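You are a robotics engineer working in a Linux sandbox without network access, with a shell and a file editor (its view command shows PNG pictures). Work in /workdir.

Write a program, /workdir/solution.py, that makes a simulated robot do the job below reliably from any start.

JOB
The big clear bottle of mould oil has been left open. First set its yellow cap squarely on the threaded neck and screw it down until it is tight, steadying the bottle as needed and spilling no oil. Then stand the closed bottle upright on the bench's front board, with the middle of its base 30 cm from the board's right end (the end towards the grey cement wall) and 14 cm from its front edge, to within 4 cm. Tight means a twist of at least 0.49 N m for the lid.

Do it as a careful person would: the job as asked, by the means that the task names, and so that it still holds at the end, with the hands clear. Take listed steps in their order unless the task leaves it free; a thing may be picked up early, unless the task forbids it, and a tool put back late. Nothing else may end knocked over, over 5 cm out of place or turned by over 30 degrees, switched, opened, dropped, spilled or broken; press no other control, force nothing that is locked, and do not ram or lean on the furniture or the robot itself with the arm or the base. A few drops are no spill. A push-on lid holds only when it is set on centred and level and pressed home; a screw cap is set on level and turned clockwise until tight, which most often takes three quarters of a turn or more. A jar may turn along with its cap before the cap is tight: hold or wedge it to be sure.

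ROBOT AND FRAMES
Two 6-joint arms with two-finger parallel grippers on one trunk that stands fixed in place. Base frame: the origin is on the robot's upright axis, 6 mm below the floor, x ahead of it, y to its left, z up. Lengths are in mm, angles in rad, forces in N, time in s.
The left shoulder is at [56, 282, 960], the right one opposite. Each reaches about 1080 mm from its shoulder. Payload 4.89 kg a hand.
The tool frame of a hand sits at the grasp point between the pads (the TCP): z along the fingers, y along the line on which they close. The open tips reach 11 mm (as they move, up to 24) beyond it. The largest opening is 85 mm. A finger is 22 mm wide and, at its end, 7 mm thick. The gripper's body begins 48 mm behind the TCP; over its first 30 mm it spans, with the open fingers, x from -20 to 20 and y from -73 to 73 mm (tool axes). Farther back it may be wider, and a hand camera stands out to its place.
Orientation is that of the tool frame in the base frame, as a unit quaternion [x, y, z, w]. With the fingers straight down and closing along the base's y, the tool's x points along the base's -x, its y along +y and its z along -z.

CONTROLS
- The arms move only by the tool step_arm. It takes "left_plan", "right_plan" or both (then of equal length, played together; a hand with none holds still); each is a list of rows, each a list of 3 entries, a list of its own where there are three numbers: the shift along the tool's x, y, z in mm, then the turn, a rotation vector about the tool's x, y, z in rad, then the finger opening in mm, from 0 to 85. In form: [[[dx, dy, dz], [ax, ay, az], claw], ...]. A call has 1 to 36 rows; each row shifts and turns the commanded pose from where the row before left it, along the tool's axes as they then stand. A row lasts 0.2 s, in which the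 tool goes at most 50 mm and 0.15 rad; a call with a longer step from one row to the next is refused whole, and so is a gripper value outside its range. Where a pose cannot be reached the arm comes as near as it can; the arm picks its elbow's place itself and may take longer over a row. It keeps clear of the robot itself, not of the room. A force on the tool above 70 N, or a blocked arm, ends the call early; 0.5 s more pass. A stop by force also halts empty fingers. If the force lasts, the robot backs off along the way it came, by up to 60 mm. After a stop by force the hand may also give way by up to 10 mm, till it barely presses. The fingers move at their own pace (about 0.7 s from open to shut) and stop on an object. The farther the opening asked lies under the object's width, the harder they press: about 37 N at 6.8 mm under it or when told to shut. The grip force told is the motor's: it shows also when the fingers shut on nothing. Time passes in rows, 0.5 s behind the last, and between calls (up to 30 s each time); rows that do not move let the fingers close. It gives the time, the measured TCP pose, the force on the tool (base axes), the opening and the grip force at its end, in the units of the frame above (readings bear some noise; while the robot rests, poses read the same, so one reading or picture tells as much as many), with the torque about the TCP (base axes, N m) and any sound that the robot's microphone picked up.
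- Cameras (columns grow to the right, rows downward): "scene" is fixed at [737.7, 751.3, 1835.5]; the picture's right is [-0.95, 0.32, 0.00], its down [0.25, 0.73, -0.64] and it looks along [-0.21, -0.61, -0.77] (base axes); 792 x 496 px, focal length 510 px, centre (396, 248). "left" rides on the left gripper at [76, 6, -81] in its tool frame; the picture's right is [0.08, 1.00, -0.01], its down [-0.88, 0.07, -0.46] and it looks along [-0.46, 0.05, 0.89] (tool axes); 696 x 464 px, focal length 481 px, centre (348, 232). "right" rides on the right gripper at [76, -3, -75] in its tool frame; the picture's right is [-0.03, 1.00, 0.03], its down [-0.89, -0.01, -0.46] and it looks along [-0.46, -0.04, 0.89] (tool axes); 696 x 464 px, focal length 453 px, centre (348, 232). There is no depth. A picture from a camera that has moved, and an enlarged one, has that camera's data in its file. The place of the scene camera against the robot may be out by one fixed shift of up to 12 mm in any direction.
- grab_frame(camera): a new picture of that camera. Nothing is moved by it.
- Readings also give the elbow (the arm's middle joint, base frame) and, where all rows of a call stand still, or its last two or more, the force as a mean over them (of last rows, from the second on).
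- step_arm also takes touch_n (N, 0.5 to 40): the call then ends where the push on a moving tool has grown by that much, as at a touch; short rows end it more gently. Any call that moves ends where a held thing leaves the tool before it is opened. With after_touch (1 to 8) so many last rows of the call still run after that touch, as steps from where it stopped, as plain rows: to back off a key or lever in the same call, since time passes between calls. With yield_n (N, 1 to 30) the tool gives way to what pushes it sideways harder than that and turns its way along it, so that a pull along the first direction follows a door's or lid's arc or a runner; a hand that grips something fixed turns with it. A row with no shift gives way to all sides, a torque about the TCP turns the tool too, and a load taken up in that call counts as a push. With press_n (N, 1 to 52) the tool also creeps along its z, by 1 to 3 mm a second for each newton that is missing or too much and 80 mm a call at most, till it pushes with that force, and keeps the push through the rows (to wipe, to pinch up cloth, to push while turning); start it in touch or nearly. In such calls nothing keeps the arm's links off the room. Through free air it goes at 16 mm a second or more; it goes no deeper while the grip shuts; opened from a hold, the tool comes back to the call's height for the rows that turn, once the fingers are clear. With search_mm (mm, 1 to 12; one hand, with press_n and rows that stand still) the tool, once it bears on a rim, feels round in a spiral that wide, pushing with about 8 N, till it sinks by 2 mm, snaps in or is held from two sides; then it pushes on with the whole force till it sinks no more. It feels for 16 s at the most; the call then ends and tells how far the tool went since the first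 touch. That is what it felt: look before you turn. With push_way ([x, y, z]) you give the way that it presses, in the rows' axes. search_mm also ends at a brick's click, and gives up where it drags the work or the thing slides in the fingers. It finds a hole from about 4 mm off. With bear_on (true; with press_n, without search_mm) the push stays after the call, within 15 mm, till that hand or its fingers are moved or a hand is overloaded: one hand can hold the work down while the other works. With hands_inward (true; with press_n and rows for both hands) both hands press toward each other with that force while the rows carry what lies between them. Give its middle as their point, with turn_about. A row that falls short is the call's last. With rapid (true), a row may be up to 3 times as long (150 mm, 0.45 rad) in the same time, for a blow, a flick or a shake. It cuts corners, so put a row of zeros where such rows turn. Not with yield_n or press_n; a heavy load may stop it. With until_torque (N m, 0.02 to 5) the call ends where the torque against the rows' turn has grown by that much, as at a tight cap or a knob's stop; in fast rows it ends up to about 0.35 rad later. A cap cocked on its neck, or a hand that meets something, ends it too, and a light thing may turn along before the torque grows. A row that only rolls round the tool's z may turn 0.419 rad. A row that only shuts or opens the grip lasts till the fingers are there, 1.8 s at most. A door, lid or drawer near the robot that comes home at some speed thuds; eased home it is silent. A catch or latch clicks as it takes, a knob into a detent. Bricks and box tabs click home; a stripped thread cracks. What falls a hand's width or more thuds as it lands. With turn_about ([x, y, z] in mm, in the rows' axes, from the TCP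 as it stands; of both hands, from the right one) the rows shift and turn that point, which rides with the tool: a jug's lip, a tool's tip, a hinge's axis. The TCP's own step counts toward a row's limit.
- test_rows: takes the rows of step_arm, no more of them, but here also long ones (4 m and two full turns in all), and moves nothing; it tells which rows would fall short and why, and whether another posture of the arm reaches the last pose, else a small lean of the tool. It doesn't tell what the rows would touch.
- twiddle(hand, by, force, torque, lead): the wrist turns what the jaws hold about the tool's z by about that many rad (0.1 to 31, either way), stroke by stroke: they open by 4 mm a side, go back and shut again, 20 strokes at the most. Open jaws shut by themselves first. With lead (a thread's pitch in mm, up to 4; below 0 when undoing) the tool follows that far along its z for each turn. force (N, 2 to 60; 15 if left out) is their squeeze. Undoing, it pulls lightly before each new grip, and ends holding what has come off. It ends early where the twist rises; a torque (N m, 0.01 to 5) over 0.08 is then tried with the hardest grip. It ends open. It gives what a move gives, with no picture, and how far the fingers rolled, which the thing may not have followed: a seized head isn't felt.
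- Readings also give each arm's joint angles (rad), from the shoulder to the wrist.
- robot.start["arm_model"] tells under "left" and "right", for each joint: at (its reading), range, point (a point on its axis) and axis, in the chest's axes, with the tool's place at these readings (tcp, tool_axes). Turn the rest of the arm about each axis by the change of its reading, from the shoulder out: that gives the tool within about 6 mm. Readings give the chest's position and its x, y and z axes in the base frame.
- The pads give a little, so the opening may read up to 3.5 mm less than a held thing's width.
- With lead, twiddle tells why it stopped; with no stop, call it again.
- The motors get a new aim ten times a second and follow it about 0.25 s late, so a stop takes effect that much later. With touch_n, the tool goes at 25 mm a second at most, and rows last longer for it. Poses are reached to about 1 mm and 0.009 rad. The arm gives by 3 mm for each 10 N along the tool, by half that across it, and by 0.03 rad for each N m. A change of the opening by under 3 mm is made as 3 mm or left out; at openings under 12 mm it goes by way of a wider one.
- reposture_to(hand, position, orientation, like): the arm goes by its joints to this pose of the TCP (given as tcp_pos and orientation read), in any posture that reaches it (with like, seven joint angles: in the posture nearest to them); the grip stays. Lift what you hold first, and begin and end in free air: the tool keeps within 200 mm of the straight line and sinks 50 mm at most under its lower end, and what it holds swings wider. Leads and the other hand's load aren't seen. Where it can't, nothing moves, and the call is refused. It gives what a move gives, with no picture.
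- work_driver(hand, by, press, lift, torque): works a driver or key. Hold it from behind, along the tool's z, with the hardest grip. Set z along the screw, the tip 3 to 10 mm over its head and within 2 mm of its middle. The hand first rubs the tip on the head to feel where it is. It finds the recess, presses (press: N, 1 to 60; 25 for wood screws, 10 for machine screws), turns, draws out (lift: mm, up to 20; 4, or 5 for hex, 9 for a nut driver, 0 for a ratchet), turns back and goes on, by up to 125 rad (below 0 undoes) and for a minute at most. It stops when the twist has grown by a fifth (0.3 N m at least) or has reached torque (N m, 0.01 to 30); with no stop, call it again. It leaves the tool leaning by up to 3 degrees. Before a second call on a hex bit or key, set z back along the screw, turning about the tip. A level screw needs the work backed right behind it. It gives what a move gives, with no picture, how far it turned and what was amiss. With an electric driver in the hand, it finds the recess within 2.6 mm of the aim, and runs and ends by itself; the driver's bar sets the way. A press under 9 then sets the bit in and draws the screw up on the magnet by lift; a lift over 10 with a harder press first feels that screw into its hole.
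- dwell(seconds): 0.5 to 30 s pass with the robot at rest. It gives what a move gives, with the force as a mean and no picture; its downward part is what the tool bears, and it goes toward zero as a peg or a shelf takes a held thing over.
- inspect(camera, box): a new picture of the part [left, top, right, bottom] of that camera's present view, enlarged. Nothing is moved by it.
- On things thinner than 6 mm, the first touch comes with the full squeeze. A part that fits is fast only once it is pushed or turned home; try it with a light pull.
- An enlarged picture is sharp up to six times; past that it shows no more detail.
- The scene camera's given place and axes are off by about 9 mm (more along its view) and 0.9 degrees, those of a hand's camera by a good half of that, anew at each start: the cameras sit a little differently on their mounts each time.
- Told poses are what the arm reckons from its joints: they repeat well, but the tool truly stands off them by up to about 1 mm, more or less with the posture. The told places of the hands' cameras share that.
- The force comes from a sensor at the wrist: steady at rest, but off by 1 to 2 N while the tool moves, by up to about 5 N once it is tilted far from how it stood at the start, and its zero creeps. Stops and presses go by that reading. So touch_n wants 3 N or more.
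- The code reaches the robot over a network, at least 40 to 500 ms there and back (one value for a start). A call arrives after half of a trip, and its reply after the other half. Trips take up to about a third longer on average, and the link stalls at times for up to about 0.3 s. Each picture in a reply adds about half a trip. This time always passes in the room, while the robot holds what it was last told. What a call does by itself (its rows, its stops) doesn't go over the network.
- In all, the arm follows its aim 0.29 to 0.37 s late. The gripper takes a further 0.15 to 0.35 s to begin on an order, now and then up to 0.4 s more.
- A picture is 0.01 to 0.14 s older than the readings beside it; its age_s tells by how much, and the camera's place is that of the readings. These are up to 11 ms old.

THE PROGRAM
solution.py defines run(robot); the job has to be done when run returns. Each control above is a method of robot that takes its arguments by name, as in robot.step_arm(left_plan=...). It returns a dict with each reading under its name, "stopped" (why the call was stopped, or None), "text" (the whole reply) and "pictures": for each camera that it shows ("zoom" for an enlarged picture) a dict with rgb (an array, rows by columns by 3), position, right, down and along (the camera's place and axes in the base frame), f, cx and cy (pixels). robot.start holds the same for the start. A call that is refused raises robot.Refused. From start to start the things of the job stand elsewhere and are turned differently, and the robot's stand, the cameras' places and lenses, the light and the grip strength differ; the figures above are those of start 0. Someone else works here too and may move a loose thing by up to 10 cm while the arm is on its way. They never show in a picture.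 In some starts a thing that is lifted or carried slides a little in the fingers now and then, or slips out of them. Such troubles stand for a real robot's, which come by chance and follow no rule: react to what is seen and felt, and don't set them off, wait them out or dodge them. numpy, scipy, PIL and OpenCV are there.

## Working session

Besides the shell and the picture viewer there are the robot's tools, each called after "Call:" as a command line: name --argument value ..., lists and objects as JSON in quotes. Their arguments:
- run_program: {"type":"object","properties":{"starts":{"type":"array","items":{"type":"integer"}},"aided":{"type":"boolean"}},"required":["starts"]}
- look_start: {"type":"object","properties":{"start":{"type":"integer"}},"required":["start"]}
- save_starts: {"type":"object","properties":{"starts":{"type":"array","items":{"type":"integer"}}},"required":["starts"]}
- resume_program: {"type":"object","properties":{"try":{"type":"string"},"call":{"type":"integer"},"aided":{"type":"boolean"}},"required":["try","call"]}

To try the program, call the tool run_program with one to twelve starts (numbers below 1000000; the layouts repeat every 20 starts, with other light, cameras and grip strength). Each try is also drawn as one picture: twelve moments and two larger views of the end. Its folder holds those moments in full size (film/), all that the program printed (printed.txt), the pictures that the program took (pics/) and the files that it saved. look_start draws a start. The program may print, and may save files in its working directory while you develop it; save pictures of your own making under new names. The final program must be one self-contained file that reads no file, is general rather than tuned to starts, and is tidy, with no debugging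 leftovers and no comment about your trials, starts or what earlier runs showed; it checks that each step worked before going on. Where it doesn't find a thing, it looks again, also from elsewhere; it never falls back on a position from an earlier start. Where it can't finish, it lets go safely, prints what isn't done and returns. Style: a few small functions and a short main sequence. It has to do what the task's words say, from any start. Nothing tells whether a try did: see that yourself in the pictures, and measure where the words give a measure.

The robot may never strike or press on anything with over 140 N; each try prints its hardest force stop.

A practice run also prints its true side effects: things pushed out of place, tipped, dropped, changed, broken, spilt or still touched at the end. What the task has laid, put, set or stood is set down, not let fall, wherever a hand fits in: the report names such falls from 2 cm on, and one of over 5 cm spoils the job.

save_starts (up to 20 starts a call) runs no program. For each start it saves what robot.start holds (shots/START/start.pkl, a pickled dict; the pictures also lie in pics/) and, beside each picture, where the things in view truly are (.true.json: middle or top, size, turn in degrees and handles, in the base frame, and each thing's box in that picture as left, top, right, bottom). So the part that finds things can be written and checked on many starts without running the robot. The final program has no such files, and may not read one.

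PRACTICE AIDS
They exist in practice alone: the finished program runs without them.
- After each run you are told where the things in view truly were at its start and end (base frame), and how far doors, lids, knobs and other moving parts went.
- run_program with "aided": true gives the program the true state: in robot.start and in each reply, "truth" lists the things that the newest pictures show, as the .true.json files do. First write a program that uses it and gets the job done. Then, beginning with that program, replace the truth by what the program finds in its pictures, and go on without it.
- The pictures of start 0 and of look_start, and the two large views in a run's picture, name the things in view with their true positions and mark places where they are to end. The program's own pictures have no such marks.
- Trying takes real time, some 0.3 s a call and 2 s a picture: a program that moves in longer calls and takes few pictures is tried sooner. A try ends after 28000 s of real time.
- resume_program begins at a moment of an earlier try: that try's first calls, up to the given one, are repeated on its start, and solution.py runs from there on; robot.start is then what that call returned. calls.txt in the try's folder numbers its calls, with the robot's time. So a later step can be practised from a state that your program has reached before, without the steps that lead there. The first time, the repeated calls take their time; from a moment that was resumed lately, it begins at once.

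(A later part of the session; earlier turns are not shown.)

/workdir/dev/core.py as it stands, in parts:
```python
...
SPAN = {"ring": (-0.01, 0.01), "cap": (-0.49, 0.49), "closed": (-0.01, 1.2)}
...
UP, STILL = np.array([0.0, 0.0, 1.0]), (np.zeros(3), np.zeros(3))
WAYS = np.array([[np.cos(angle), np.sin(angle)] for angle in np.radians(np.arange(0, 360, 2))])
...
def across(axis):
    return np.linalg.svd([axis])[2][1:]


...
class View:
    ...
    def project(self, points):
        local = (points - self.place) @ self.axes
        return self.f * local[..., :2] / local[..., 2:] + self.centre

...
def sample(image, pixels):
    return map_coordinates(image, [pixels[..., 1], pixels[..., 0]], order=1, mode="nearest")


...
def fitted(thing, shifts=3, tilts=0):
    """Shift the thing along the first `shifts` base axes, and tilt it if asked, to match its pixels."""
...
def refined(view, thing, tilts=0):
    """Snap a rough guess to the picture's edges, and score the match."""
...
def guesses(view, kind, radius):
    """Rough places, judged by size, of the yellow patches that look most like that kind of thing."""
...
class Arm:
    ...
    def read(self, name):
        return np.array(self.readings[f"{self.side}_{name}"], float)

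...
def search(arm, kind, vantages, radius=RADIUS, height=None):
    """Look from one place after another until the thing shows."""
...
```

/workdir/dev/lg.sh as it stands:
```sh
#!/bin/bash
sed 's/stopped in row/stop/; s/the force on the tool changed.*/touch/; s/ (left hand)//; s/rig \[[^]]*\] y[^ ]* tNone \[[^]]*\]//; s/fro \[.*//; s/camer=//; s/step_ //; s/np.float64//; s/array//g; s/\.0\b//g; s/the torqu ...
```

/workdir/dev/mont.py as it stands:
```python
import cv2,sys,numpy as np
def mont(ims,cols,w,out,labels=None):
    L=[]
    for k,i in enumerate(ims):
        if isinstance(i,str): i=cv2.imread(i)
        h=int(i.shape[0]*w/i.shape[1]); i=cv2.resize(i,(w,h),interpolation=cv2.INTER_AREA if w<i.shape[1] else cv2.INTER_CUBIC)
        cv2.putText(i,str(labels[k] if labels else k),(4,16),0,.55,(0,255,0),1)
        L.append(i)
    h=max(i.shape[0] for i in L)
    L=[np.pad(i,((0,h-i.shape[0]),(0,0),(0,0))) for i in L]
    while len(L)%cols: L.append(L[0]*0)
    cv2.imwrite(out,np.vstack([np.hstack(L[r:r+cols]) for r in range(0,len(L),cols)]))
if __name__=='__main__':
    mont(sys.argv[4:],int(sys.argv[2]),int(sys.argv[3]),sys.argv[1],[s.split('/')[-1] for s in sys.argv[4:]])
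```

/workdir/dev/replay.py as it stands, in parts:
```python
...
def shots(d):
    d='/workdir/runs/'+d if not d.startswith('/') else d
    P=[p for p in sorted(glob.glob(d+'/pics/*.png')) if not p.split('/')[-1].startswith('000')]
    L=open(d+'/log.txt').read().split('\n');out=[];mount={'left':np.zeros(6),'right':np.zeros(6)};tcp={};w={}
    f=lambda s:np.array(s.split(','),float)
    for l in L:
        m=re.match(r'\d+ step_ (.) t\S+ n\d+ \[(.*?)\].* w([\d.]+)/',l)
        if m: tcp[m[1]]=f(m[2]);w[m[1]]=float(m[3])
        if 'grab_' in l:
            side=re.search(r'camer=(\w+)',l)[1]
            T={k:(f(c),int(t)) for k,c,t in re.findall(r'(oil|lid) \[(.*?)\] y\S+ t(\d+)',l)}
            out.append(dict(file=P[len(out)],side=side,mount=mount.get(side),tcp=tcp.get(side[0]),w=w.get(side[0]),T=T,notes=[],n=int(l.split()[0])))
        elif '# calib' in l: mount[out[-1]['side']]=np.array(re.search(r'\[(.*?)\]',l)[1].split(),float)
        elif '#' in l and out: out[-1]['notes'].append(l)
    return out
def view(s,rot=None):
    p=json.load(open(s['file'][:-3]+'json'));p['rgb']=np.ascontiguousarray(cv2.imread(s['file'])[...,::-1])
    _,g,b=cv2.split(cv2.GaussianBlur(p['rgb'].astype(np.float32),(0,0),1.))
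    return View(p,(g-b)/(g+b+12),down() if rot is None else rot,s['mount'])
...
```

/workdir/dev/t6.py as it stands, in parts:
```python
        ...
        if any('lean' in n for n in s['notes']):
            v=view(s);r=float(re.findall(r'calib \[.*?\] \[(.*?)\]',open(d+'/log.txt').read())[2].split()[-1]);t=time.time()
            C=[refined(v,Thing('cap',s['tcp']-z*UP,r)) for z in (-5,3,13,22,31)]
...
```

Call:
run_program --starts '[23,35,36,37,38,39,40,41,42,43,44,45]' --aided true

```text
start 23: the program ran to its end; ended at 444 s after 152 calls; force stops 0; side effects: none; picture: runs/015_start23/film.png
truly, at the start (base frame, mm): oil bottle middle [689.0, 474.0, 943.0], turned 11.0 degrees; right of the front board top [591.0, -470.0, 790.0], turned -96.0 degrees
truly, at the end (base frame, mm): oil bottle middle [596.0, -435.0, 943.0], turned -10.0 degrees; right of the front board top [591.0, -470.0, 790.0], turned -96.0 degrees; lid middle [596.0, -435.0, 1089.0], turned 156.0 degrees
The cap is tight and the bottle stands at its place.

start 35: the program ran to its end; ended at 368 s after 142 calls; force stops 0; side effects: none; picture: runs/015_start35/film.png
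truly, at the start (base frame, mm): oil bottle middle [614.0, 497.0, 926.0], turned -32.0 degrees; right of the front board top [685.0, -417.0, 776.0], turned -84.0 degrees
truly, at the end (base frame, mm): oil bottle middle [682.0, -378.0, 926.0], turned -50.0 degrees; right of the front board top [685.0, -417.0, 776.0], turned -84.0 degrees; lid middle [682.0, -378.0, 1069.0], turned 179.0 degrees
The cap is tight and the bottle stands at its place.

start 36: the program ran to its end; ended at 418 s after 157 calls; force stops 0; side effects: none; picture: runs/015_start36/film.png
truly, at the start (base frame, mm): oil bottle middle [589.0, 622.0, 972.0], turned 168.0 degrees; right of the front board top [650.0, -384.0, 815.0], turned -84.0 degrees
truly, at the end (base frame, mm): oil bottle middle [644.0, -360.0, 972.0], turned 169.0 degrees; right of the front board top [650.0, -384.0, 815.0], turned -84.0 degrees; lid middle [644.0, -360.0, 1122.0], turned -156.0 degrees
The cap is tight and the bottle stands at its place.

start 37: the program ran to its end; ended at 364 s after 135 calls; force stops 0; side effects: none; picture: runs/015_start37/film.png
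truly, at the start (base frame, mm): oil bottle middle [528.0, 489.0, 972.0], turned -9.0 degrees; right of the front board top [706.0, -383.0, 815.0], turned -83.0 degrees
truly, at the end (base frame, mm): oil bottle middle [697.0, -356.0, 972.0], turned -21.0 degrees; right of the front board top [706.0, -383.0, 815.0], turned -83.0 degrees; lid middle [697.0, -356.0, 1121.0], turned 180.0 degrees
The cap is tight and the bottle stands at its place.

start 38: the program ran to its end; ended at 388 s after 141 calls; force stops 0; side effects: none; picture: runs/015_start38/film.png
truly, at the start (base frame, mm): oil bottle middle [554.0, 471.0, 929.0], turned 39.0 degrees; right of the front board top [679.0, -367.0, 779.0], turned -85.0 degrees
truly, at the end (base frame, mm): oil bottle middle [674.0, -327.0, 929.0], turned 17.0 degrees; right of the front board top [679.0, -367.0, 779.0], turned -85.0 degrees; lid middle [674.0, -327.0, 1072.0], turned 177.0 degrees
The cap is tight and the bottle stands at its place.

start 39: the program ran to its end; ended at 382 s after 133 calls; force stops 0; side effects: none; picture: runs/015_start39/film.png
truly, at the start (base frame, mm): oil bottle middle [541.0, 522.0, 924.0], turned -65.0 degrees; right of the front board top [697.0, -368.0, 774.0], turned -85.0 degrees
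truly, at the end (base frame, mm): oil bottle middle [695.0, -330.0, 924.0], turned -71.0 degrees; right of the front board top [697.0, -368.0, 774.0], turned -85.0 degrees; lid middle [695.0, -330.0, 1067.0], turned -174.0 degrees
The cap is tight and the bottle stands at its place.

start 40: the program ran to its end; ended at 406 s after 131 calls; force stops 0; side effects: none; picture: runs/015_start40/film.png
truly, at the start (base frame, mm): oil bottle middle [658.0, 486.0, 954.0], turned -85.0 degrees; right of the front board top [667.0, -445.0, 806.0], turned -87.0 degrees
truly, at the end (base frame, mm): oil bottle middle [664.0, -414.0, 954.0], turned -141.0 degrees; right of the front board top [667.0, -445.0, 806.0], turned -87.0 degrees; lid middle [664.0, -414.0, 1095.0], turned 178.0 degrees
The cap is tight and the bottle stands at its place.

start 41: the program ran to its end; ended at 302 s after 123 calls; force stops 0; side effects: none; picture: runs/015_start41/film.png
truly, at the start (base frame, mm): oil bottle middle [592.0, 595.0, 959.0], turned -174.0 degrees; right of the front board top [647.0, -399.0, 809.0], turned -86.0 degrees
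truly, at the end (base frame, mm): oil bottle middle [592.0, 595.0, 959.0], turned -174.0 degrees; right of the front board top [647.0, -399.0, 809.0], turned -86.0 degrees; lid middle [523.0, 329.0, 819.0], turned -133.0 degrees; front cornice mould middle [804.0, 281.0, 825.0], turned -86.0 degrees; back cornice mould middle [967.0, 293.0, 825.0], turned -86.0 degrees
Not done: the cap is not tight and the bottle is not at its place, because the cap could not be set on the neck.

start 42: the program ran to its end; ended at 349 s after 133 calls; force stops 0; side effects: none; picture: runs/015_start42/film.png
truly, at the start (base frame, mm): oil bottle middle [598.0, 549.0, 939.0], turned -64.0 degrees; right of the front board top [680.0, -407.0, 793.0], turned -89.0 degrees
truly, at the end (base frame, mm): oil bottle middle [677.0, -372.0, 939.0], turned 8.0 degrees; right of the front board top [680.0, -407.0, 793.0], turned -89.0 degrees; lid middle [677.0, -372.0, 1079.0], turned 180.0 degrees
The cap is tight and the bottle stands at its place.

start 43: the program ran to its end; ended at 373 s after 137 calls; force stops 0; side effects: none; picture: runs/015_start43/film.png
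truly, at the start (base frame, mm): oil bottle middle [689.0, 474.0, 943.0], turned 11.0 degrees; right of the front board top [591.0, -470.0, 790.0], turned -96.0 degrees
truly, at the end (base frame, mm): oil bottle middle [599.0, -437.0, 943.0], turned -7.0 degrees; right of the front board top [591.0, -470.0, 790.0], turned -96.0 degrees; lid middle [599.0, -437.0, 1089.0], turned 161.0 degrees
The cap is tight and the bottle stands at its place.

start 44: the program ran to its end; ended at 366 s after 137 calls; force stops 0; side effects: none; picture: runs/015_start44/film.png
truly, at the start (base frame, mm): oil bottle middle [676.0, 410.0, 921.0], turned 138.0 degrees; right of the front board top [603.0, -424.0, 772.0], turned -93.0 degrees
truly, at the end (base frame, mm): oil bottle middle [607.0, -383.0, 921.0], turned 102.0 degrees; right of the front board top [603.0, -424.0, 772.0], turned -93.0 degrees; lid middle [607.0, -383.0, 1063.0], turned 147.0 degrees
The cap is tight and the bottle stands at its place.

start 45: the program ran to its end; ended at 388 s after 144 calls; force stops 0; side effects: none; picture: runs/015_start45/film.png
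truly, at the start (base frame, mm): oil bottle middle [652.0, 428.0, 937.0], turned -119.0 degrees; right of the front board top [587.0, -511.0, 792.0], turned -96.0 degrees
truly, at the end (base frame, mm): oil bottle middle [586.0, -479.0, 937.0], turned -171.0 degrees; right of the front board top [587.0, -511.0, 792.0], turned -96.0 degrees; lid middle [586.0, -479.0, 1076.0], turned 155.0 degrees
The cap is tight and the bottle stands at its place.
```

Call:
run_program --starts '[46,47,48,49,50,51,52,53,54,55,56,57]' --aided true

```text
start 46: the program ran to its end; ended at 404 s after 149 calls; force stops 0; side effects: none; picture: runs/016_start46/film.png
truly, at the start (base frame, mm): oil bottle middle [662.0, 469.0, 926.0], turned -117.0 degrees; right of the front board top [676.0, -361.0, 785.0], turned -87.0 degrees
truly, at the end (base frame, mm): oil bottle middle [677.0, -320.0, 926.0], turned 150.0 degrees; right of the front board top [676.0, -361.0, 785.0], turned -87.0 degrees; lid middle [677.0, -320.0, 1061.0], turned 167.0 degrees
The cap is tight and the bottle stands at its place.

start 47: the program ran to its end; ended at 413 s after 143 calls; force stops 0; side effects: none; picture: runs/016_start47/film.png
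truly, at the start (base frame, mm): oil bottle middle [557.0, 563.0, 943.0], turned 122.0 degrees; right of the front board top [658.0, -344.0, 791.0], turned -84.0 degrees
truly, at the end (base frame, mm): oil bottle middle [657.0, -308.0, 943.0], turned 143.0 degrees; right of the front board top [658.0, -344.0, 791.0], turned -84.0 degrees; lid middle [657.0, -308.0, 1088.0], turned -172.0 degrees
The cap is tight and the bottle stands at its place.

start 48: the program ran to its end; ended at 360 s after 131 calls; force stops 0; side effects: none; picture: runs/016_start48/film.png
truly, at the start (base frame, mm): oil bottle middle [633.0, 377.0, 962.0], turned 69.0 degrees; right of the front board top [662.0, -479.0, 809.0], turned -90.0 degrees
truly, at the end (base frame, mm): oil bottle middle [662.0, -448.0, 962.0], turned 41.0 degrees; right of the front board top [662.0, -479.0, 809.0], turned -90.0 degrees; lid middle [662.0, -448.0, 1108.0], turned 164.0 degrees
The cap is tight and the bottle stands at its place.

start 49: the program ran to its end; ended at 434 s after 156 calls; force stops 0; side effects: none; picture: runs/016_start49/film.png
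truly, at the start (base frame, mm): oil bottle middle [718.0, 483.0, 926.0], turned 178.0 degrees; right of the front board top [656.0, -478.0, 777.0], turned -94.0 degrees
truly, at the end (base frame, mm): oil bottle middle [666.0, -440.0, 926.0], turned 157.0 degrees; right of the front board top [656.0, -478.0, 777.0], turned -94.0 degrees; lid middle [666.0, -440.0, 1068.0], turned 154.0 degrees
The cap is tight and the bottle stands at its place.

start 50: the program ran to its end; ended at 426 s after 159 calls; force stops 0; side effects: none; picture: runs/016_start50/film.png
truly, at the start (base frame, mm): oil bottle middle [649.0, 494.0, 945.0], turned -63.0 degrees; right of the front board top [670.0, -388.0, 794.0], turned -88.0 degrees
truly, at the end (base frame, mm): oil bottle middle [671.0, -355.0, 945.0], turned -152.0 degrees; right of the front board top [670.0, -388.0, 794.0], turned -88.0 degrees; lid middle [671.0, -355.0, 1090.0], turned 177.0 degrees
The cap is tight and the bottle stands at its place.

start 51: the program ran to its end; ended at 304 s after 121 calls; force stops 0; side effects: none; picture: runs/016_start51/film.png
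truly, at the start (base frame, mm): oil bottle middle [724.0, 431.0, 957.0], turned 63.0 degrees; right of the front board top [625.0, -539.0, 805.0], turned -97.0 degrees
truly, at the end (base frame, mm): oil bottle middle [724.0, 431.0, 957.0], turned 63.0 degrees; right of the front board top [625.0, -539.0, 805.0], turned -97.0 degrees; lid middle [787.0, 70.0, 816.0], turned -150.0 degrees; front cornice mould middle [900.0, 88.0, 821.0], turned -97.0 degrees; back cornice mould middle [1059.0, 69.0, 821.0], turned -97.0 degrees
Not done: the cap is not tight and the bottle is not at its place, because the cap could not be set on the neck.

start 52: the program ran to its end; ended at 388 s after 138 calls; force stops 0; side effects: none; picture: runs/016_start52/film.png
truly, at the start (base frame, mm): oil bottle middle [623.0, 456.0, 950.0], turned 42.0 degrees; right of the front board top [606.0, -428.0, 805.0], turned -89.0 degrees
truly, at the end (base frame, mm): oil bottle middle [602.0, -403.0, 950.0], turned 86.0 degrees; right of the front board top [606.0, -428.0, 805.0], turned -89.0 degrees; lid middle [602.0, -403.0, 1089.0], turned 169.0 degrees
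The cap is tight and the bottle stands at its place.

start 53: the program ran to its end; ended at 436 s after 154 calls; force stops 0; side effects: none; picture: runs/016_start53/film.png
truly, at the start (base frame, mm): oil bottle middle [530.0, 510.0, 922.0], turned -5.0 degrees; right of the front board top [658.0, -396.0, 777.0], turned -85.0 degrees
truly, at the end (base frame, mm): oil bottle middle [659.0, -358.0, 922.0], turned -7.0 degrees; right of the front board top [658.0, -396.0, 777.0], turned -85.0 degrees; lid middle [659.0, -358.0, 1062.0], turned -176.0 degrees
The cap is tight and the bottle stands at its place.

start 54: the program ran to its end; ended at 136 s after 56 calls; force stops 1, the hardest at 70 N; side effects: the hand isn't clear of oil bottle; picture: runs/016_start54/film.png
truly, at the start (base frame, mm): oil bottle middle [661.0, 452.0, 967.0], turned 121.0 degrees; right of the front board top [573.0, -462.0, 822.0], turned -94.0 degrees
truly, at the end (base frame, mm): oil bottle middle [695.0, 465.0, 967.0], turned 126.0 degrees; right of the front board top [573.0, -462.0, 822.0], turned -94.0 degrees; lid middle [642.0, 360.0, 841.0], turned 124.0 degrees; front cornice mould middle [826.0, 188.0, 838.0], turned -94.0 degrees; back cornice mould middle [989.0, 177.0, 838.0], turned -94.0 degrees
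Not done: the cap is not tight and the bottle is not at its place, because the left arm was stopped on its way.

start 55: the program ran to its end; ended at 380 s after 141 calls; force stops 0; side effects: none; picture: runs/016_start55/film.png
truly, at the start (base frame, mm): oil bottle middle [614.0, 497.0, 926.0], turned -32.0 degrees; right of the front board top [685.0, -417.0, 776.0], turned -84.0 degrees
truly, at the end (base frame, mm): oil bottle middle [684.0, -379.0, 926.0], turned -48.0 degrees; right of the front board top [685.0, -417.0, 776.0], turned -84.0 degrees; lid middle [684.0, -379.0, 1069.0], turned 171.0 degrees
The cap is tight and the bottle stands at its place.

start 56: the program ran to its end; ended at 413 s after 141 calls; force stops 0; side effects: none; picture: runs/016_start56/film.png
truly, at the start (base frame, mm): oil bottle middle [589.0, 622.0, 972.0], turned 168.0 degrees; right of the front board top [650.0, -384.0, 815.0], turned -84.0 degrees
truly, at the end (base frame, mm): oil bottle middle [644.0, -360.0, 972.0], turned 170.0 degrees; right of the front board top [650.0, -384.0, 815.0], turned -84.0 degrees; lid middle [644.0, -360.0, 1122.0], turned -160.0 degrees
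The cap is tight and the bottle stands at its place.

start 57: the program ran to its end; ended at 352 s after 131 calls; force stops 0; side effects: none; picture: runs/016_start57/film.png
truly, at the start (base frame, mm): oil bottle middle [528.0, 489.0, 972.0], turned -9.0 degrees; right of the front board top [706.0, -383.0, 815.0], turned -83.0 degrees
truly, at the end (base frame, mm): oil bottle middle [695.0, -357.0, 972.0], turned -19.0 degrees; right of the front board top [706.0, -383.0, 815.0], turned -83.0 degrees; lid middle [695.0, -357.0, 1121.0], turned -171.0 degrees
The cap is tight and the bottle stands at its place.
```

```bash
cd /workdir/dev; python3 sm.py 015 | sed 's/lid (.*)//';  python3 sm.py 016| sed 's/lid (.*)//'
```

```text
23: seat -11.3 lip [-0.7  0.5 23.9] tw 0.85 load 2.8 low [-3.3, -0.8] goalerr 5 maxtilt 0  | The cap is tight and t
35: seat 15.,-11.3 lip [ 0.   0.3 23.6] tw 0.81 load 3.6 low [-0.4] left the toolx1 goalerr 4 maxtilt 0  | The cap is tight and t
36: seat -12.5 lip [-1.5 -0.2 24.1] tw 0.85 load 3.3 low [] RETRYx1 left the toolx1 goalerr 1 maxtilt 0  | The cap is tight and t
37: seat -12. lip [-0.4  0.1 24. ] tw 0.89 load 3.5 low [] goalerr 5 maxtilt 0  | The cap is tight and t
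38: seat -11.5 lip [ 0.4  0.  15.2] tw 0.84 load 3.6 low [-16.2] goalerr 6 maxtilt 0  | The cap is tight and t
39: seat -12.6 lip [-1.1  0.  25.2] tw 0.82 load 3.3 low [] goalerr 3 maxtilt 0  | The cap is tight and t
40: seat -16.5 lip [-0.7  0.1 24.2] tw 0.85 load 3.2 low [] goalerr 2 maxtilt 0  | The cap is tight and t
41: seat  tw  RETRYx5 left the toolx1 goalerr 971 maxtilt 0  |  the cap could not be set on the neck.
42: seat -9.6 lip [ 0.1  0.2 23.5] tw 0.82 load 2.6 low [] goalerr 6 maxtilt 0  | The cap is tight and t
43: seat 0.6,-11.4 lip [ 0.1 -0.2 24. ] tw 0.82 load 3.5 low [] goalerr 6 maxtilt 0  | The cap is tight and t
44: seat -11.1 lip [-0.6  0.1 24.1] tw 0.86 load 3.0 low [] goalerr 5 maxtilt 0  | The cap is tight and t
45: seat -0.9,-0.7,-12.8 lip [-0.6 -0.  24.8] tw 0.83 load 3.0 low [] goalerr 5 maxtilt 0  | The cap is tight and t
46: seat -11.7 lip [ 0.3  0.3 23.6] tw 0.82 load 2.5 low [-3.7, -18.8] goalerr 4 maxtilt 0  | The cap is tight and t
47: seat -11.3 lip [ 0.2 -0.  10.6] tw 0.83 load 3.1 low [-0.6] goalerr 7 maxtilt 0  | The cap is tight and t
48: seat -11.5 lip [ 0.1  0.3 23.5] tw 0.82 load 3.4 low [] goalerr 1 maxtilt 0  | The cap is tight and t
49: seat -11.6 lip [-0.  -0.2 20.7] tw 0.82 load 2.8 low [-0.3, -15.5, -1.9] goalerr 4 maxtilt 0  | The cap is tight and t
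50: seat -12.5 lip [-0.5 -0.1 24. ] tw 0.84 load 3.2 low [] RETRYx1 left the toolx1 heardx1 goalerr 4 maxtilt 0  | The cap is tight and t
51: seat  tw  RETRYx5 left the toolx1 out of reachx3 goalerr 945 maxtilt 0  |  the cap could not be set on the neck.
52: seat -0.1,-10.8 lip [-1.   0.  24.4] tw 0.83 load 2.8 low [] goalerr 1 maxtilt 0  | The cap is tight and t
53: seat 0.2,0.5,-14.1 lip [-1.7  0.4 24.3] tw 0.87 load 3.2 low [1.6] goalerr 2 maxtilt 0  | The cap is tight and t
54: seat  tw  RETRYx1 left the toolx1 goalerr 904 maxtilt 15  |  the left arm was stopped on its way.
55: seat 1.,-11.6 lip [-0.6  0.2 24.3] tw 0.82 load 3.6 low [] goalerr 3 maxtilt 0  | The cap is tight and t
56: seat -12.6 lip [-1.  -0.2 24.1] tw 0.84 load 3.2 low [-2.7] goalerr 1 maxtilt 0  | The cap is tight and t
57: seat -11.5 lip [ 0.2  0.2 17.5] tw 0.91 load 3.1 low [] goalerr 6 maxtilt 0  | The cap is tight and t
```

```bash
cd /workdir/dev && for d in 015_start36 015_start41 016_start50 016_start51 016_start54; do echo == $d; ./lg.sh $d 135| grep -m1 -B2 "left the tool"; ./lg.sh $d 135 | sed -n '/RETRY/,$p' | grep -m1 "lid"; done; echo; ./lg.sh 015_start41 135| sed -n '/RETRY/,$p' | sed -n '19,29p';  ./lg.sh 016_start51 135| sed -n '/RETRY/,$p' | sed -n '20,31p'; echo;  ./lg.sh 016_start46 135| grep -B3 -A4 -E "load -(3.7|18)"; ./lg.sh 015_start35 135| grep -B4 -A3 -E "left the tool|15\. *\]"
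```

```text
== 015_start36
35 l t83.9 n3 [600.7,184.6,838.8] z[-0. -0.] q0.18 F[0.1,-0.1,-0.2] T0 w41.2/32.5  
36 l t85.6 n5 [600.7,184.5,863.3] z[-0. -0.] q0.18 F[-0.2,0.3,-1.2] T-0.01 w41.2/32.2  
37 l t87.4 n14 [599.2,254.4,863.8] z[0. 0.] q0.06 F[0.2,-0.7,-0.7] T0.01 w19.7/2.2  stop 6: the held thing left the tool; the commanded
42 grab_ left oil [589,622,972] y168 t0 [815,1129]  lid [593,207,826] y-71 t0 [815,837]
== 015_start41
37 l t86.9 n5 [600,172.7,856.5] z[-0. -0.] q0.20 F[-0.1,0.1,0.1] T0.01 w39.7/35.9  
38 l t90.2 n13 [597.9,294.7,855.7] z[0. 0.] q-0.02 F[-0.4,0.4,0.1] T0.02 w39.7/35.4  
39 l t92 n10 [596.3,295.3,937.3] z[ 0.   -0.01] q-0.02 F[-0.1,0.9,0.4] T0.01 w23.9/1.6  stop 7: the held thing left the tool; the comma
47 grab_ left oil [592,595,959] y-174 t0 [809,1109]  lid [523,329,819] y-133 t180 [809,829] 
== 016_start50
38 l t90.3 n6 [634.5,193.8,841.6] z[0.   0.01] q0.15 F[-0.4,-0.5,-0.3] T-0.01 w40/26.4  
39 l t93.1 n10 [633.6,194.5,925.6] z[ 0. -0.] q0.16 F[-0.1,0.4,-0.8] T-0.01 w40/26.4  
40 l t95.4 n13 [640.7,311,926.8] z[-0. -0.] q-0.04 F[-0.1,-0.1,-0.1] T0.01 w11.2/2  heard: thud | stop 9: the held thing left the tool;
44 grab_ left oil [649,494,945] y-63 t0 [794,1097]  lid [667,279,804] y-83 t0 [794,815]
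== 016_start51
35 l t86.7 n5 [686,14.9,852.9] z[ 0. -0.] q0.39 F[-0.3,0.4,-0.5] T0 w40/28.6  
36 l t89.9 n12 [696.6,132.8,852.7] z[ 0. -0.] q0.23 F[-0.5,-0.3,0.1] T-0.01 w40/28.5  
37 l t91.9 n10 [696.9,132.4,938.6] z[-0.01 -0.  ] q0.23 F[-0.3,-0.5,-0.1] T-0.01 w26.5/2.1  stop 8: the held thing left the tool; the c
42 grab_ left oil [724,431,957] y63 t0 [805,1108]  lid [787,70,816] y-150 t180 [805,826]
== 016_start54
37 l t93.5 n8 [612.8,156,869.4] z[0. 0.] q0.23 F[-0.8,-0.7,-0.6] T0 w38/37.5  
38 l t96.5 n10 [613,157.3,955.1] z[-0.   -0.01] q0.22 F[0.2,-0.2,-0.1] T-0.02 w38/37  
39 l t99 n13 [633,279.9,955.9] z[-0.01  0.  ] q0.01 F[-0.4,-0.5,0.2] T0 w18/2.3  stop 10: the held thing left the tool; the commanded p
46 grab_ left oil [669,456,968] y119 t1 [822,1113]  lid [642,360,841] y124 t90 [815,868] 

54 l t134.3 n20 [521.9,328.3,889.6] z[0. 0.] q-0.10 F[-0.3,0.9,0] T0.02 w84.9/0.1  
55 grab_ left oil [592,595,959] y-174 t0 [809,1109]  lid [523,329,819] y-133 t180 [809,829] 
   # cands [('cap', ([522.3, 329. , 819.2]), (0.98))]
   # calib [-3.4  0.1  4.8  7.5  2.6 -1.4] [523.1 329.  816.4  19.9] [0.22 0.24 0.35 0.26 0.27 0.39 0.33 0.32 0.66 0.82 1.19 1.4  1.4 ]
56 l t136.9 n3 [521.9,328.3,889.6] z[0. 0.] q-0.10 F[-0.3,0.7,-0.1] T0.01 w53.9/0  
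57 l t140.8 n16 [522.7,330.4,841.7] z[ 0. -0.] q-0.10 F[0.2,-0.1,0.3] T0.03 w53.9/0 touch=4 
58 l t143.6 n27 [523.9,328.9,828.7] z[-0.   -0.01] q-0.09 F[0.3,0.4,0.9] T0.02 w53.9/0 touch=4 stop 11: touch
59 l t145.1 n4 [522.1,329,832.1] z[0. 0.] q-0.10 F[0.2,0.3,-0.3] T0 w53.9/0  
60 grab_ left oil [592,595,959] y-174 t0 [809,1109]  lid [523,329,819] y-133 t180 [809,829] 
   # cands [('cap', ([521.7, 329.4, 819. ]), (0.81))]
   # calib [-4.4  0.   4.6  5.7  3.1  1. ] [523.1 329.1 818.1  19.8] [0.36 0.22 0.44 0.22 0.24 0.3  0.33 0.4  0.51 0.75 1.51 1.75 1.15 
53 grab_ left oil [724,431,957] y63 t0 [805,1108]  lid [787,70,816] y-150 t180 [805,826] 
   # cands [('cap', ([787. ,  70.3, 815.4]), (0.91))]
   # calib [-0.6  2.1  0.2  0.6  6.1 -3.4] [787.6  70.2 813.2  20. ] [0.24 0.17 0.18 0.29 0.46 0.38 0.31 0.38 0.46 0.75 1.27 1.   1.32]
54 l t136.9 n3 [786.8,70.4,885.6] z[ 0. -0.] q0.28 F[-0.2,-0.1,0.1] T0 w54.5/0.1  
55 l t140.8 n15 [788.2,70.1,838.7] z[-0.  0.] q0.28 F[-0.8,0.3,0.6] T-0.01 w54.5/0 touch=4 
56 l t143.9 n27 [788,70,825.4] z[-0.  0.] q0.28 F[-0.7,1.3,1.9] T0 w54.5/0 touch=4 stop 12: touch
57 l t145.6 n4 [787.9,70.1,828.7] z[ 0. -0.] q0.28 F[-0.5,0.1,0.1] T0.01 w54.5/0.1  
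58 grab_ left oil [724,431,957] y63 t0 [805,1108]  lid [787,70,816] y-150 t180 [805,826] 
   # cands [('cap', ([786. ,  70. , 816.1]), (0.87))]
   # calib [-1.8  2.2  0.8  1.   6.5 -3.8] [787.6  70.2 814.8  19.9] [0.38 0.17 0.18 0.36 0.39 0.44 0.25 0.51 0.5  0.58 1.78 1.54 0.88 
   # RETRY CAP
59 l t147.9 n3 [787.9,70.1,828.6] z[ 0. -0.] q0.28 F[-0.2,-0.1,-0.2] T0.01 w85.3/0.1  

124 r t344.3 n12 [673.8,-63.4,1090.8] z[ 0.01 -0.01] q0.34 F[0.1,0.4,-3.2] T0 w37.1/36.4  
   # load 2.6
125 r t347.6 n12 [674.2,-127.6,1092.3] z[-0.    0.01] q0.24 F[0.4,2.1,3.1] T0.01 w37.1/36.7  
   # load -3.7
126 r t349.2 n36 [674.2,-127.6,1092.2] z[-0.    0.01] q0.24 F[0.2,-0.1,-2.4] T0 w37.1/36.7 touch=4 stop 5 (right hand): touch
127 r t351.2 n3 [674.4,-127.6,1092] z[-0.  0.] q0.24 F[0.4,0.2,-0.2] T0.01 w85.3/0  
128 r t353.2 n6 [674.2,-127.9,1157.4] z[-0.  0.] q0.24 F[0.7,-0.4,-0.6] T0 w85.3/0.1  
129 grab_ right oil [677,-114,926] y154 t0 [785,1068]  lid [677,-114,1061] y170 t0 [1052,1071]
--
133 r t366.2 n12 [677.1,-183.7,1091.2] z[ 0.   -0.01] q0.16 F[0.8,0.3,-2.9] T0 w37.1/36.7  
   # load 2.3
134 r t369.5 n12 [677.7,-251.9,1100.6] z[0.01 0.01] q0.05 F[0.2,1.5,18.2] T0.02 w0/26.4  
   # load -18.8
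135 r t373.2 n3 [677.6,-252.3,1102] z[0.01 0.01] q0.05 F[0.1,0.2,-0.7] T0 w85.3/0  
136 r t375.3 n6 [677.5,-252.5,1146.4] z[-0.01  0.  ] q0.05 F[1,-0.3,-0.6] T0 w85.3/0.1  
137 r t376.9 n4 [677.6,-252,1157.6] z[-0.   -0.01] q0.06 F[0.5,-0.4,-0.5] T0 w85.3/0  
138 grab_ right oil [682,-217,926] y150 t0 [785,1068]  lid [682,-217,1061] y167 t0 [1052,1071]
   # cands [('ring', ([ 613.7,  497. , 1055. ]), (0.95))]
   # lean [-0.4 -0.4] 0.89 0.89 [ -0.2   0.3 -13.7]
   # cands [('cap', ([ 613.4,  496.8, 1151.6]), (0.89))]
43 l t103.7 n14 [613.9,496.6,1113.9] z[-0.  0.] q-0.38 F[-0.2,0.1,-0.4] T0 w39.2/42.7 touch=3 stop 13: touch
   # SEAT [0 0] lip [ 0.1  0.3 23.5] at [-0.  -0.1 15. ]
44 l t106.2 n9 [614,496.6,1124.2] z[-0. -0.] q-0.38 F[-0.7,-0.5,-0.8] T-0.03 w39.2/42.3  
45 l t107.8 n5 [613.8,496.5,1162.9] z[-0.  0.] q-0.38 F[-1,0,-0.9] T-0.01 w39.2/42  
46 grab_ left oil [614,497,926] y-32 t0 [776,1076]  lid [614,496,1150] y-80 t0 [1139,1160]
```

```bash
cd /workdir/dev && python3 - <<'EOF'
from replay import *
I=[];lab=[]
for d in ('015_start41','016_start51','016_start54'):
    S=shots(d);k=[i for i,s in enumerate(S) if any('RETRY' in n for n in s['notes'])][0]
    for s in [S[k+j] for j in (1,2,3,6) if k+j<len(S)]: I.append(s['file']);lab.append(f"{d[-2:]}:{s['n']}")
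mont(I,4,460,'a.png',lab)
EOF
```

```text
(no output)
```

View /workdir/dev/a.png

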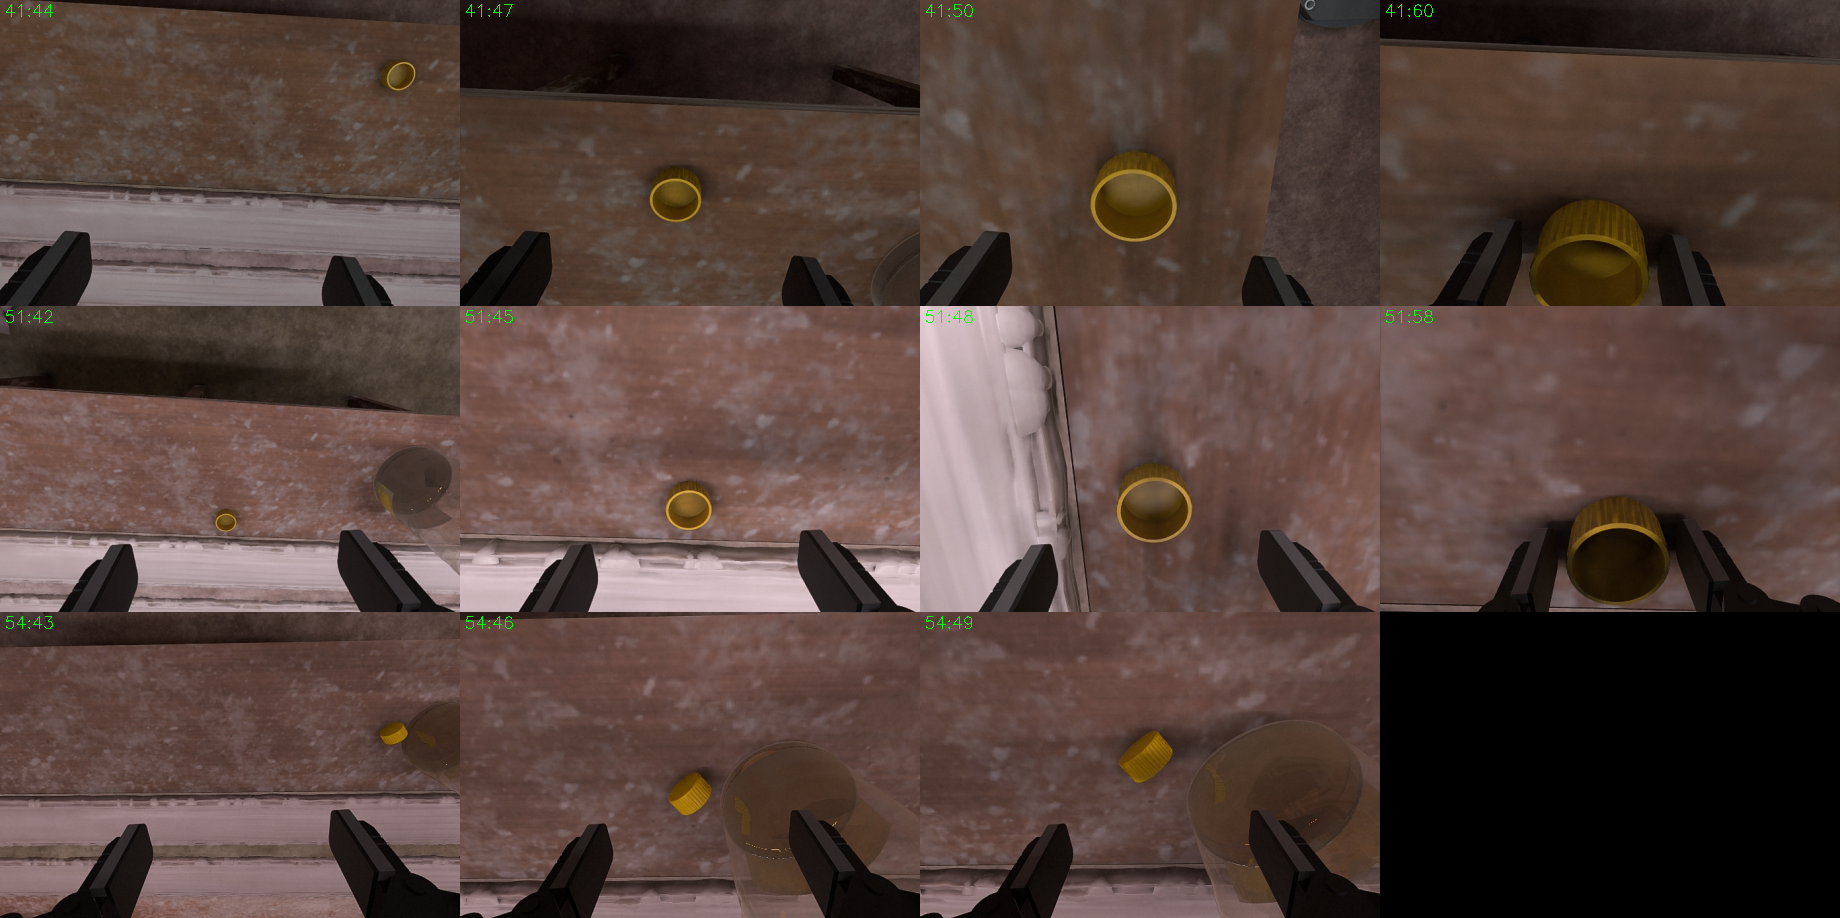

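```bash
cd /workdir/dev && cat > t7.py <<'EOF'
from replay import *
def ratio(cap):
    top=cap.pos+SPAN['cap'][1]*cap.radius*UP
    rim,face=(sample(cap.view.rgb[...,:2].sum(-1,dtype=float),cap.view.project(top+k*cap.radius*WAYS@across(UP))) for k in (0.92,0.72))
    return np.median(rim/(face+1))
U=[];Z=[]
for d in sorted(glob.glob('/workdir/runs/01[456]_*')):
    S=shots(d);T=open(d+'/log.txt').read();r=float(re.findall(r'calib \[.*?\] \[(.*?)\]',T)[2].split()[-1]);n=0
    b0=S[0]['T']['oil'][0]
    for s in S:
        if any('lean' in x for x in s['notes']):
            if norm(s['T']['oil'][0]-b0)>4: print('MOVED',d,b0,s['T']['oil'])
            break
    for s in S:
        if s['side']=='left' and 'lid' in s['T'] and s['w']>80 and s['T']['lid'][0][2]<900 and s['tcp'][2]<1020:
            t=s['T']['lid'][1];n+=1
            if t==0 and n not in(1,4) or n>9: continue
            v=view(s);G=list(guesses(v,'cap',r));c=max((refined(v,g) for g in G),key=lambda c:c.score)
            l=max((refined(v,fitted(replace(G[0],axis=np.r_[w,0]),tilts=2),2) for w in WAYS[:90:23]),key=lambda c:c.score)
            if t==0: U.append((ratio(c),c.score,l.score-c.score))
            else: print(d[-7:],t,round(s['tcp'][2]-s['T']['lid'][0][2]),round(ratio(c),2),round(c.score,2),round(l.score,2),l.axis.round(2),(l.pos-s['T']['lid'][0]).round(1))
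    z=[(float(re.search(r'array\(\[(.*?)\]',s['notes'][0])[1].split(',')[2])-(s['T']['lid'][0][2]-0.7*r)) for s in S if s['side']=='left' and 'closed' in s['notes'][0] and 'lid' in s['T']]
    if z: Z.append(z[0])
U=np.array(U);print('upright',U.min(0),U.max(0),len(U));print('closed z',np.sort(Z).round(1))
EOF
python3 t7.py; for d in ../runs/01[2-6]_*; do s=${d##*start}; echo $((s%20)) $(grep -m1 -o "lid \[[0-9]*,-\?[0-9]*" $d/log.txt); done | sort -n | uniq | tr '\n' ';'
```

```text
start41 180 138 2.34 0.92 0.86 [ 0.86  0.14 -0.49] [ 1.   0.4 -2.3]
start41 180 56 1.34 0.66 0.73 [-0.15  0.54 -0.83] [ 0.2 -4.7 -2.8]
start41 180 56 1.38 0.64 0.69 [-0.03  0.84  0.54] [ 4.7 -0.5 -5.2]
start41 180 71 2.21 0.98 0.77 [-0.73  0.14  0.67] [-0.4 -0.3 -0.2]
start41 180 136 2.29 0.9 0.81 [ 0.8  -0.14 -0.58] [ 0.6 -0.3 -1. ]
start51 180 136 2.16 0.92 0.88 [-0.83  0.11  0.54] [ 1.3 -0.  -3.1]
start51 180 54 1.34 0.67 0.61 [-0.08  0.69 -0.71] [ 1.3  4.3 -3.5]
start51 180 54 1.36 0.54 0.56 [-0.01  0.81  0.59] [-2.1 -1.  -6.2]
start51 180 70 3.1 0.91 0.75 [ 0.65 -0.2  -0.73] [ 0.5 -0.4 -0.8]
start51 180 135 2.19 0.9 0.82 [ 0.74 -0.14 -0.66] [ 0.9 -0.  -1.3]
start54 90 128 0.93 0.36 0.97 [0.82 0.57 0.  ] [-2.2  0.1  1. ]
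start54 90 98 0.96 0.16 0.98 [ 0.83  0.56 -0.01] [-1.8  0.4  0.7]
upright [ 0.98  0.9  -0.33] [ 1.15  0.99 -0.04] 72
closed z [-4.1 -2.7 -2.6 -2.1 -1.7 -1.7 -1.6 -1.5 -1.5 -1.5 -1.3 -1.3 -1.3 -1.2 -1.1 -1.1 -1.  -1.  -0.9 -0.8 -0.7 -0.7 -0.7 -0.5 -0.5 -0.5 -0.5 -0.3 -0.1  0.   0.2  0.2]
0 lid [648,113;0 lid [648,114;1 lid [600,172;2 lid [673,148;3 lid [639,73;4 lid [624,117;5 lid [635,40;5 lid [635,41;6 lid [657,182;7 lid [601,213;8 lid [672,64;9 lid [690,50;10 lid [633,159;11 lid [686,15;12 lid [599,140;13 lid [614,152;14 lid [605,100;15 lid [624,110;16 lid [601,184;17 lid [635,171;18 lid [622,172;19 lid [656,161;
```

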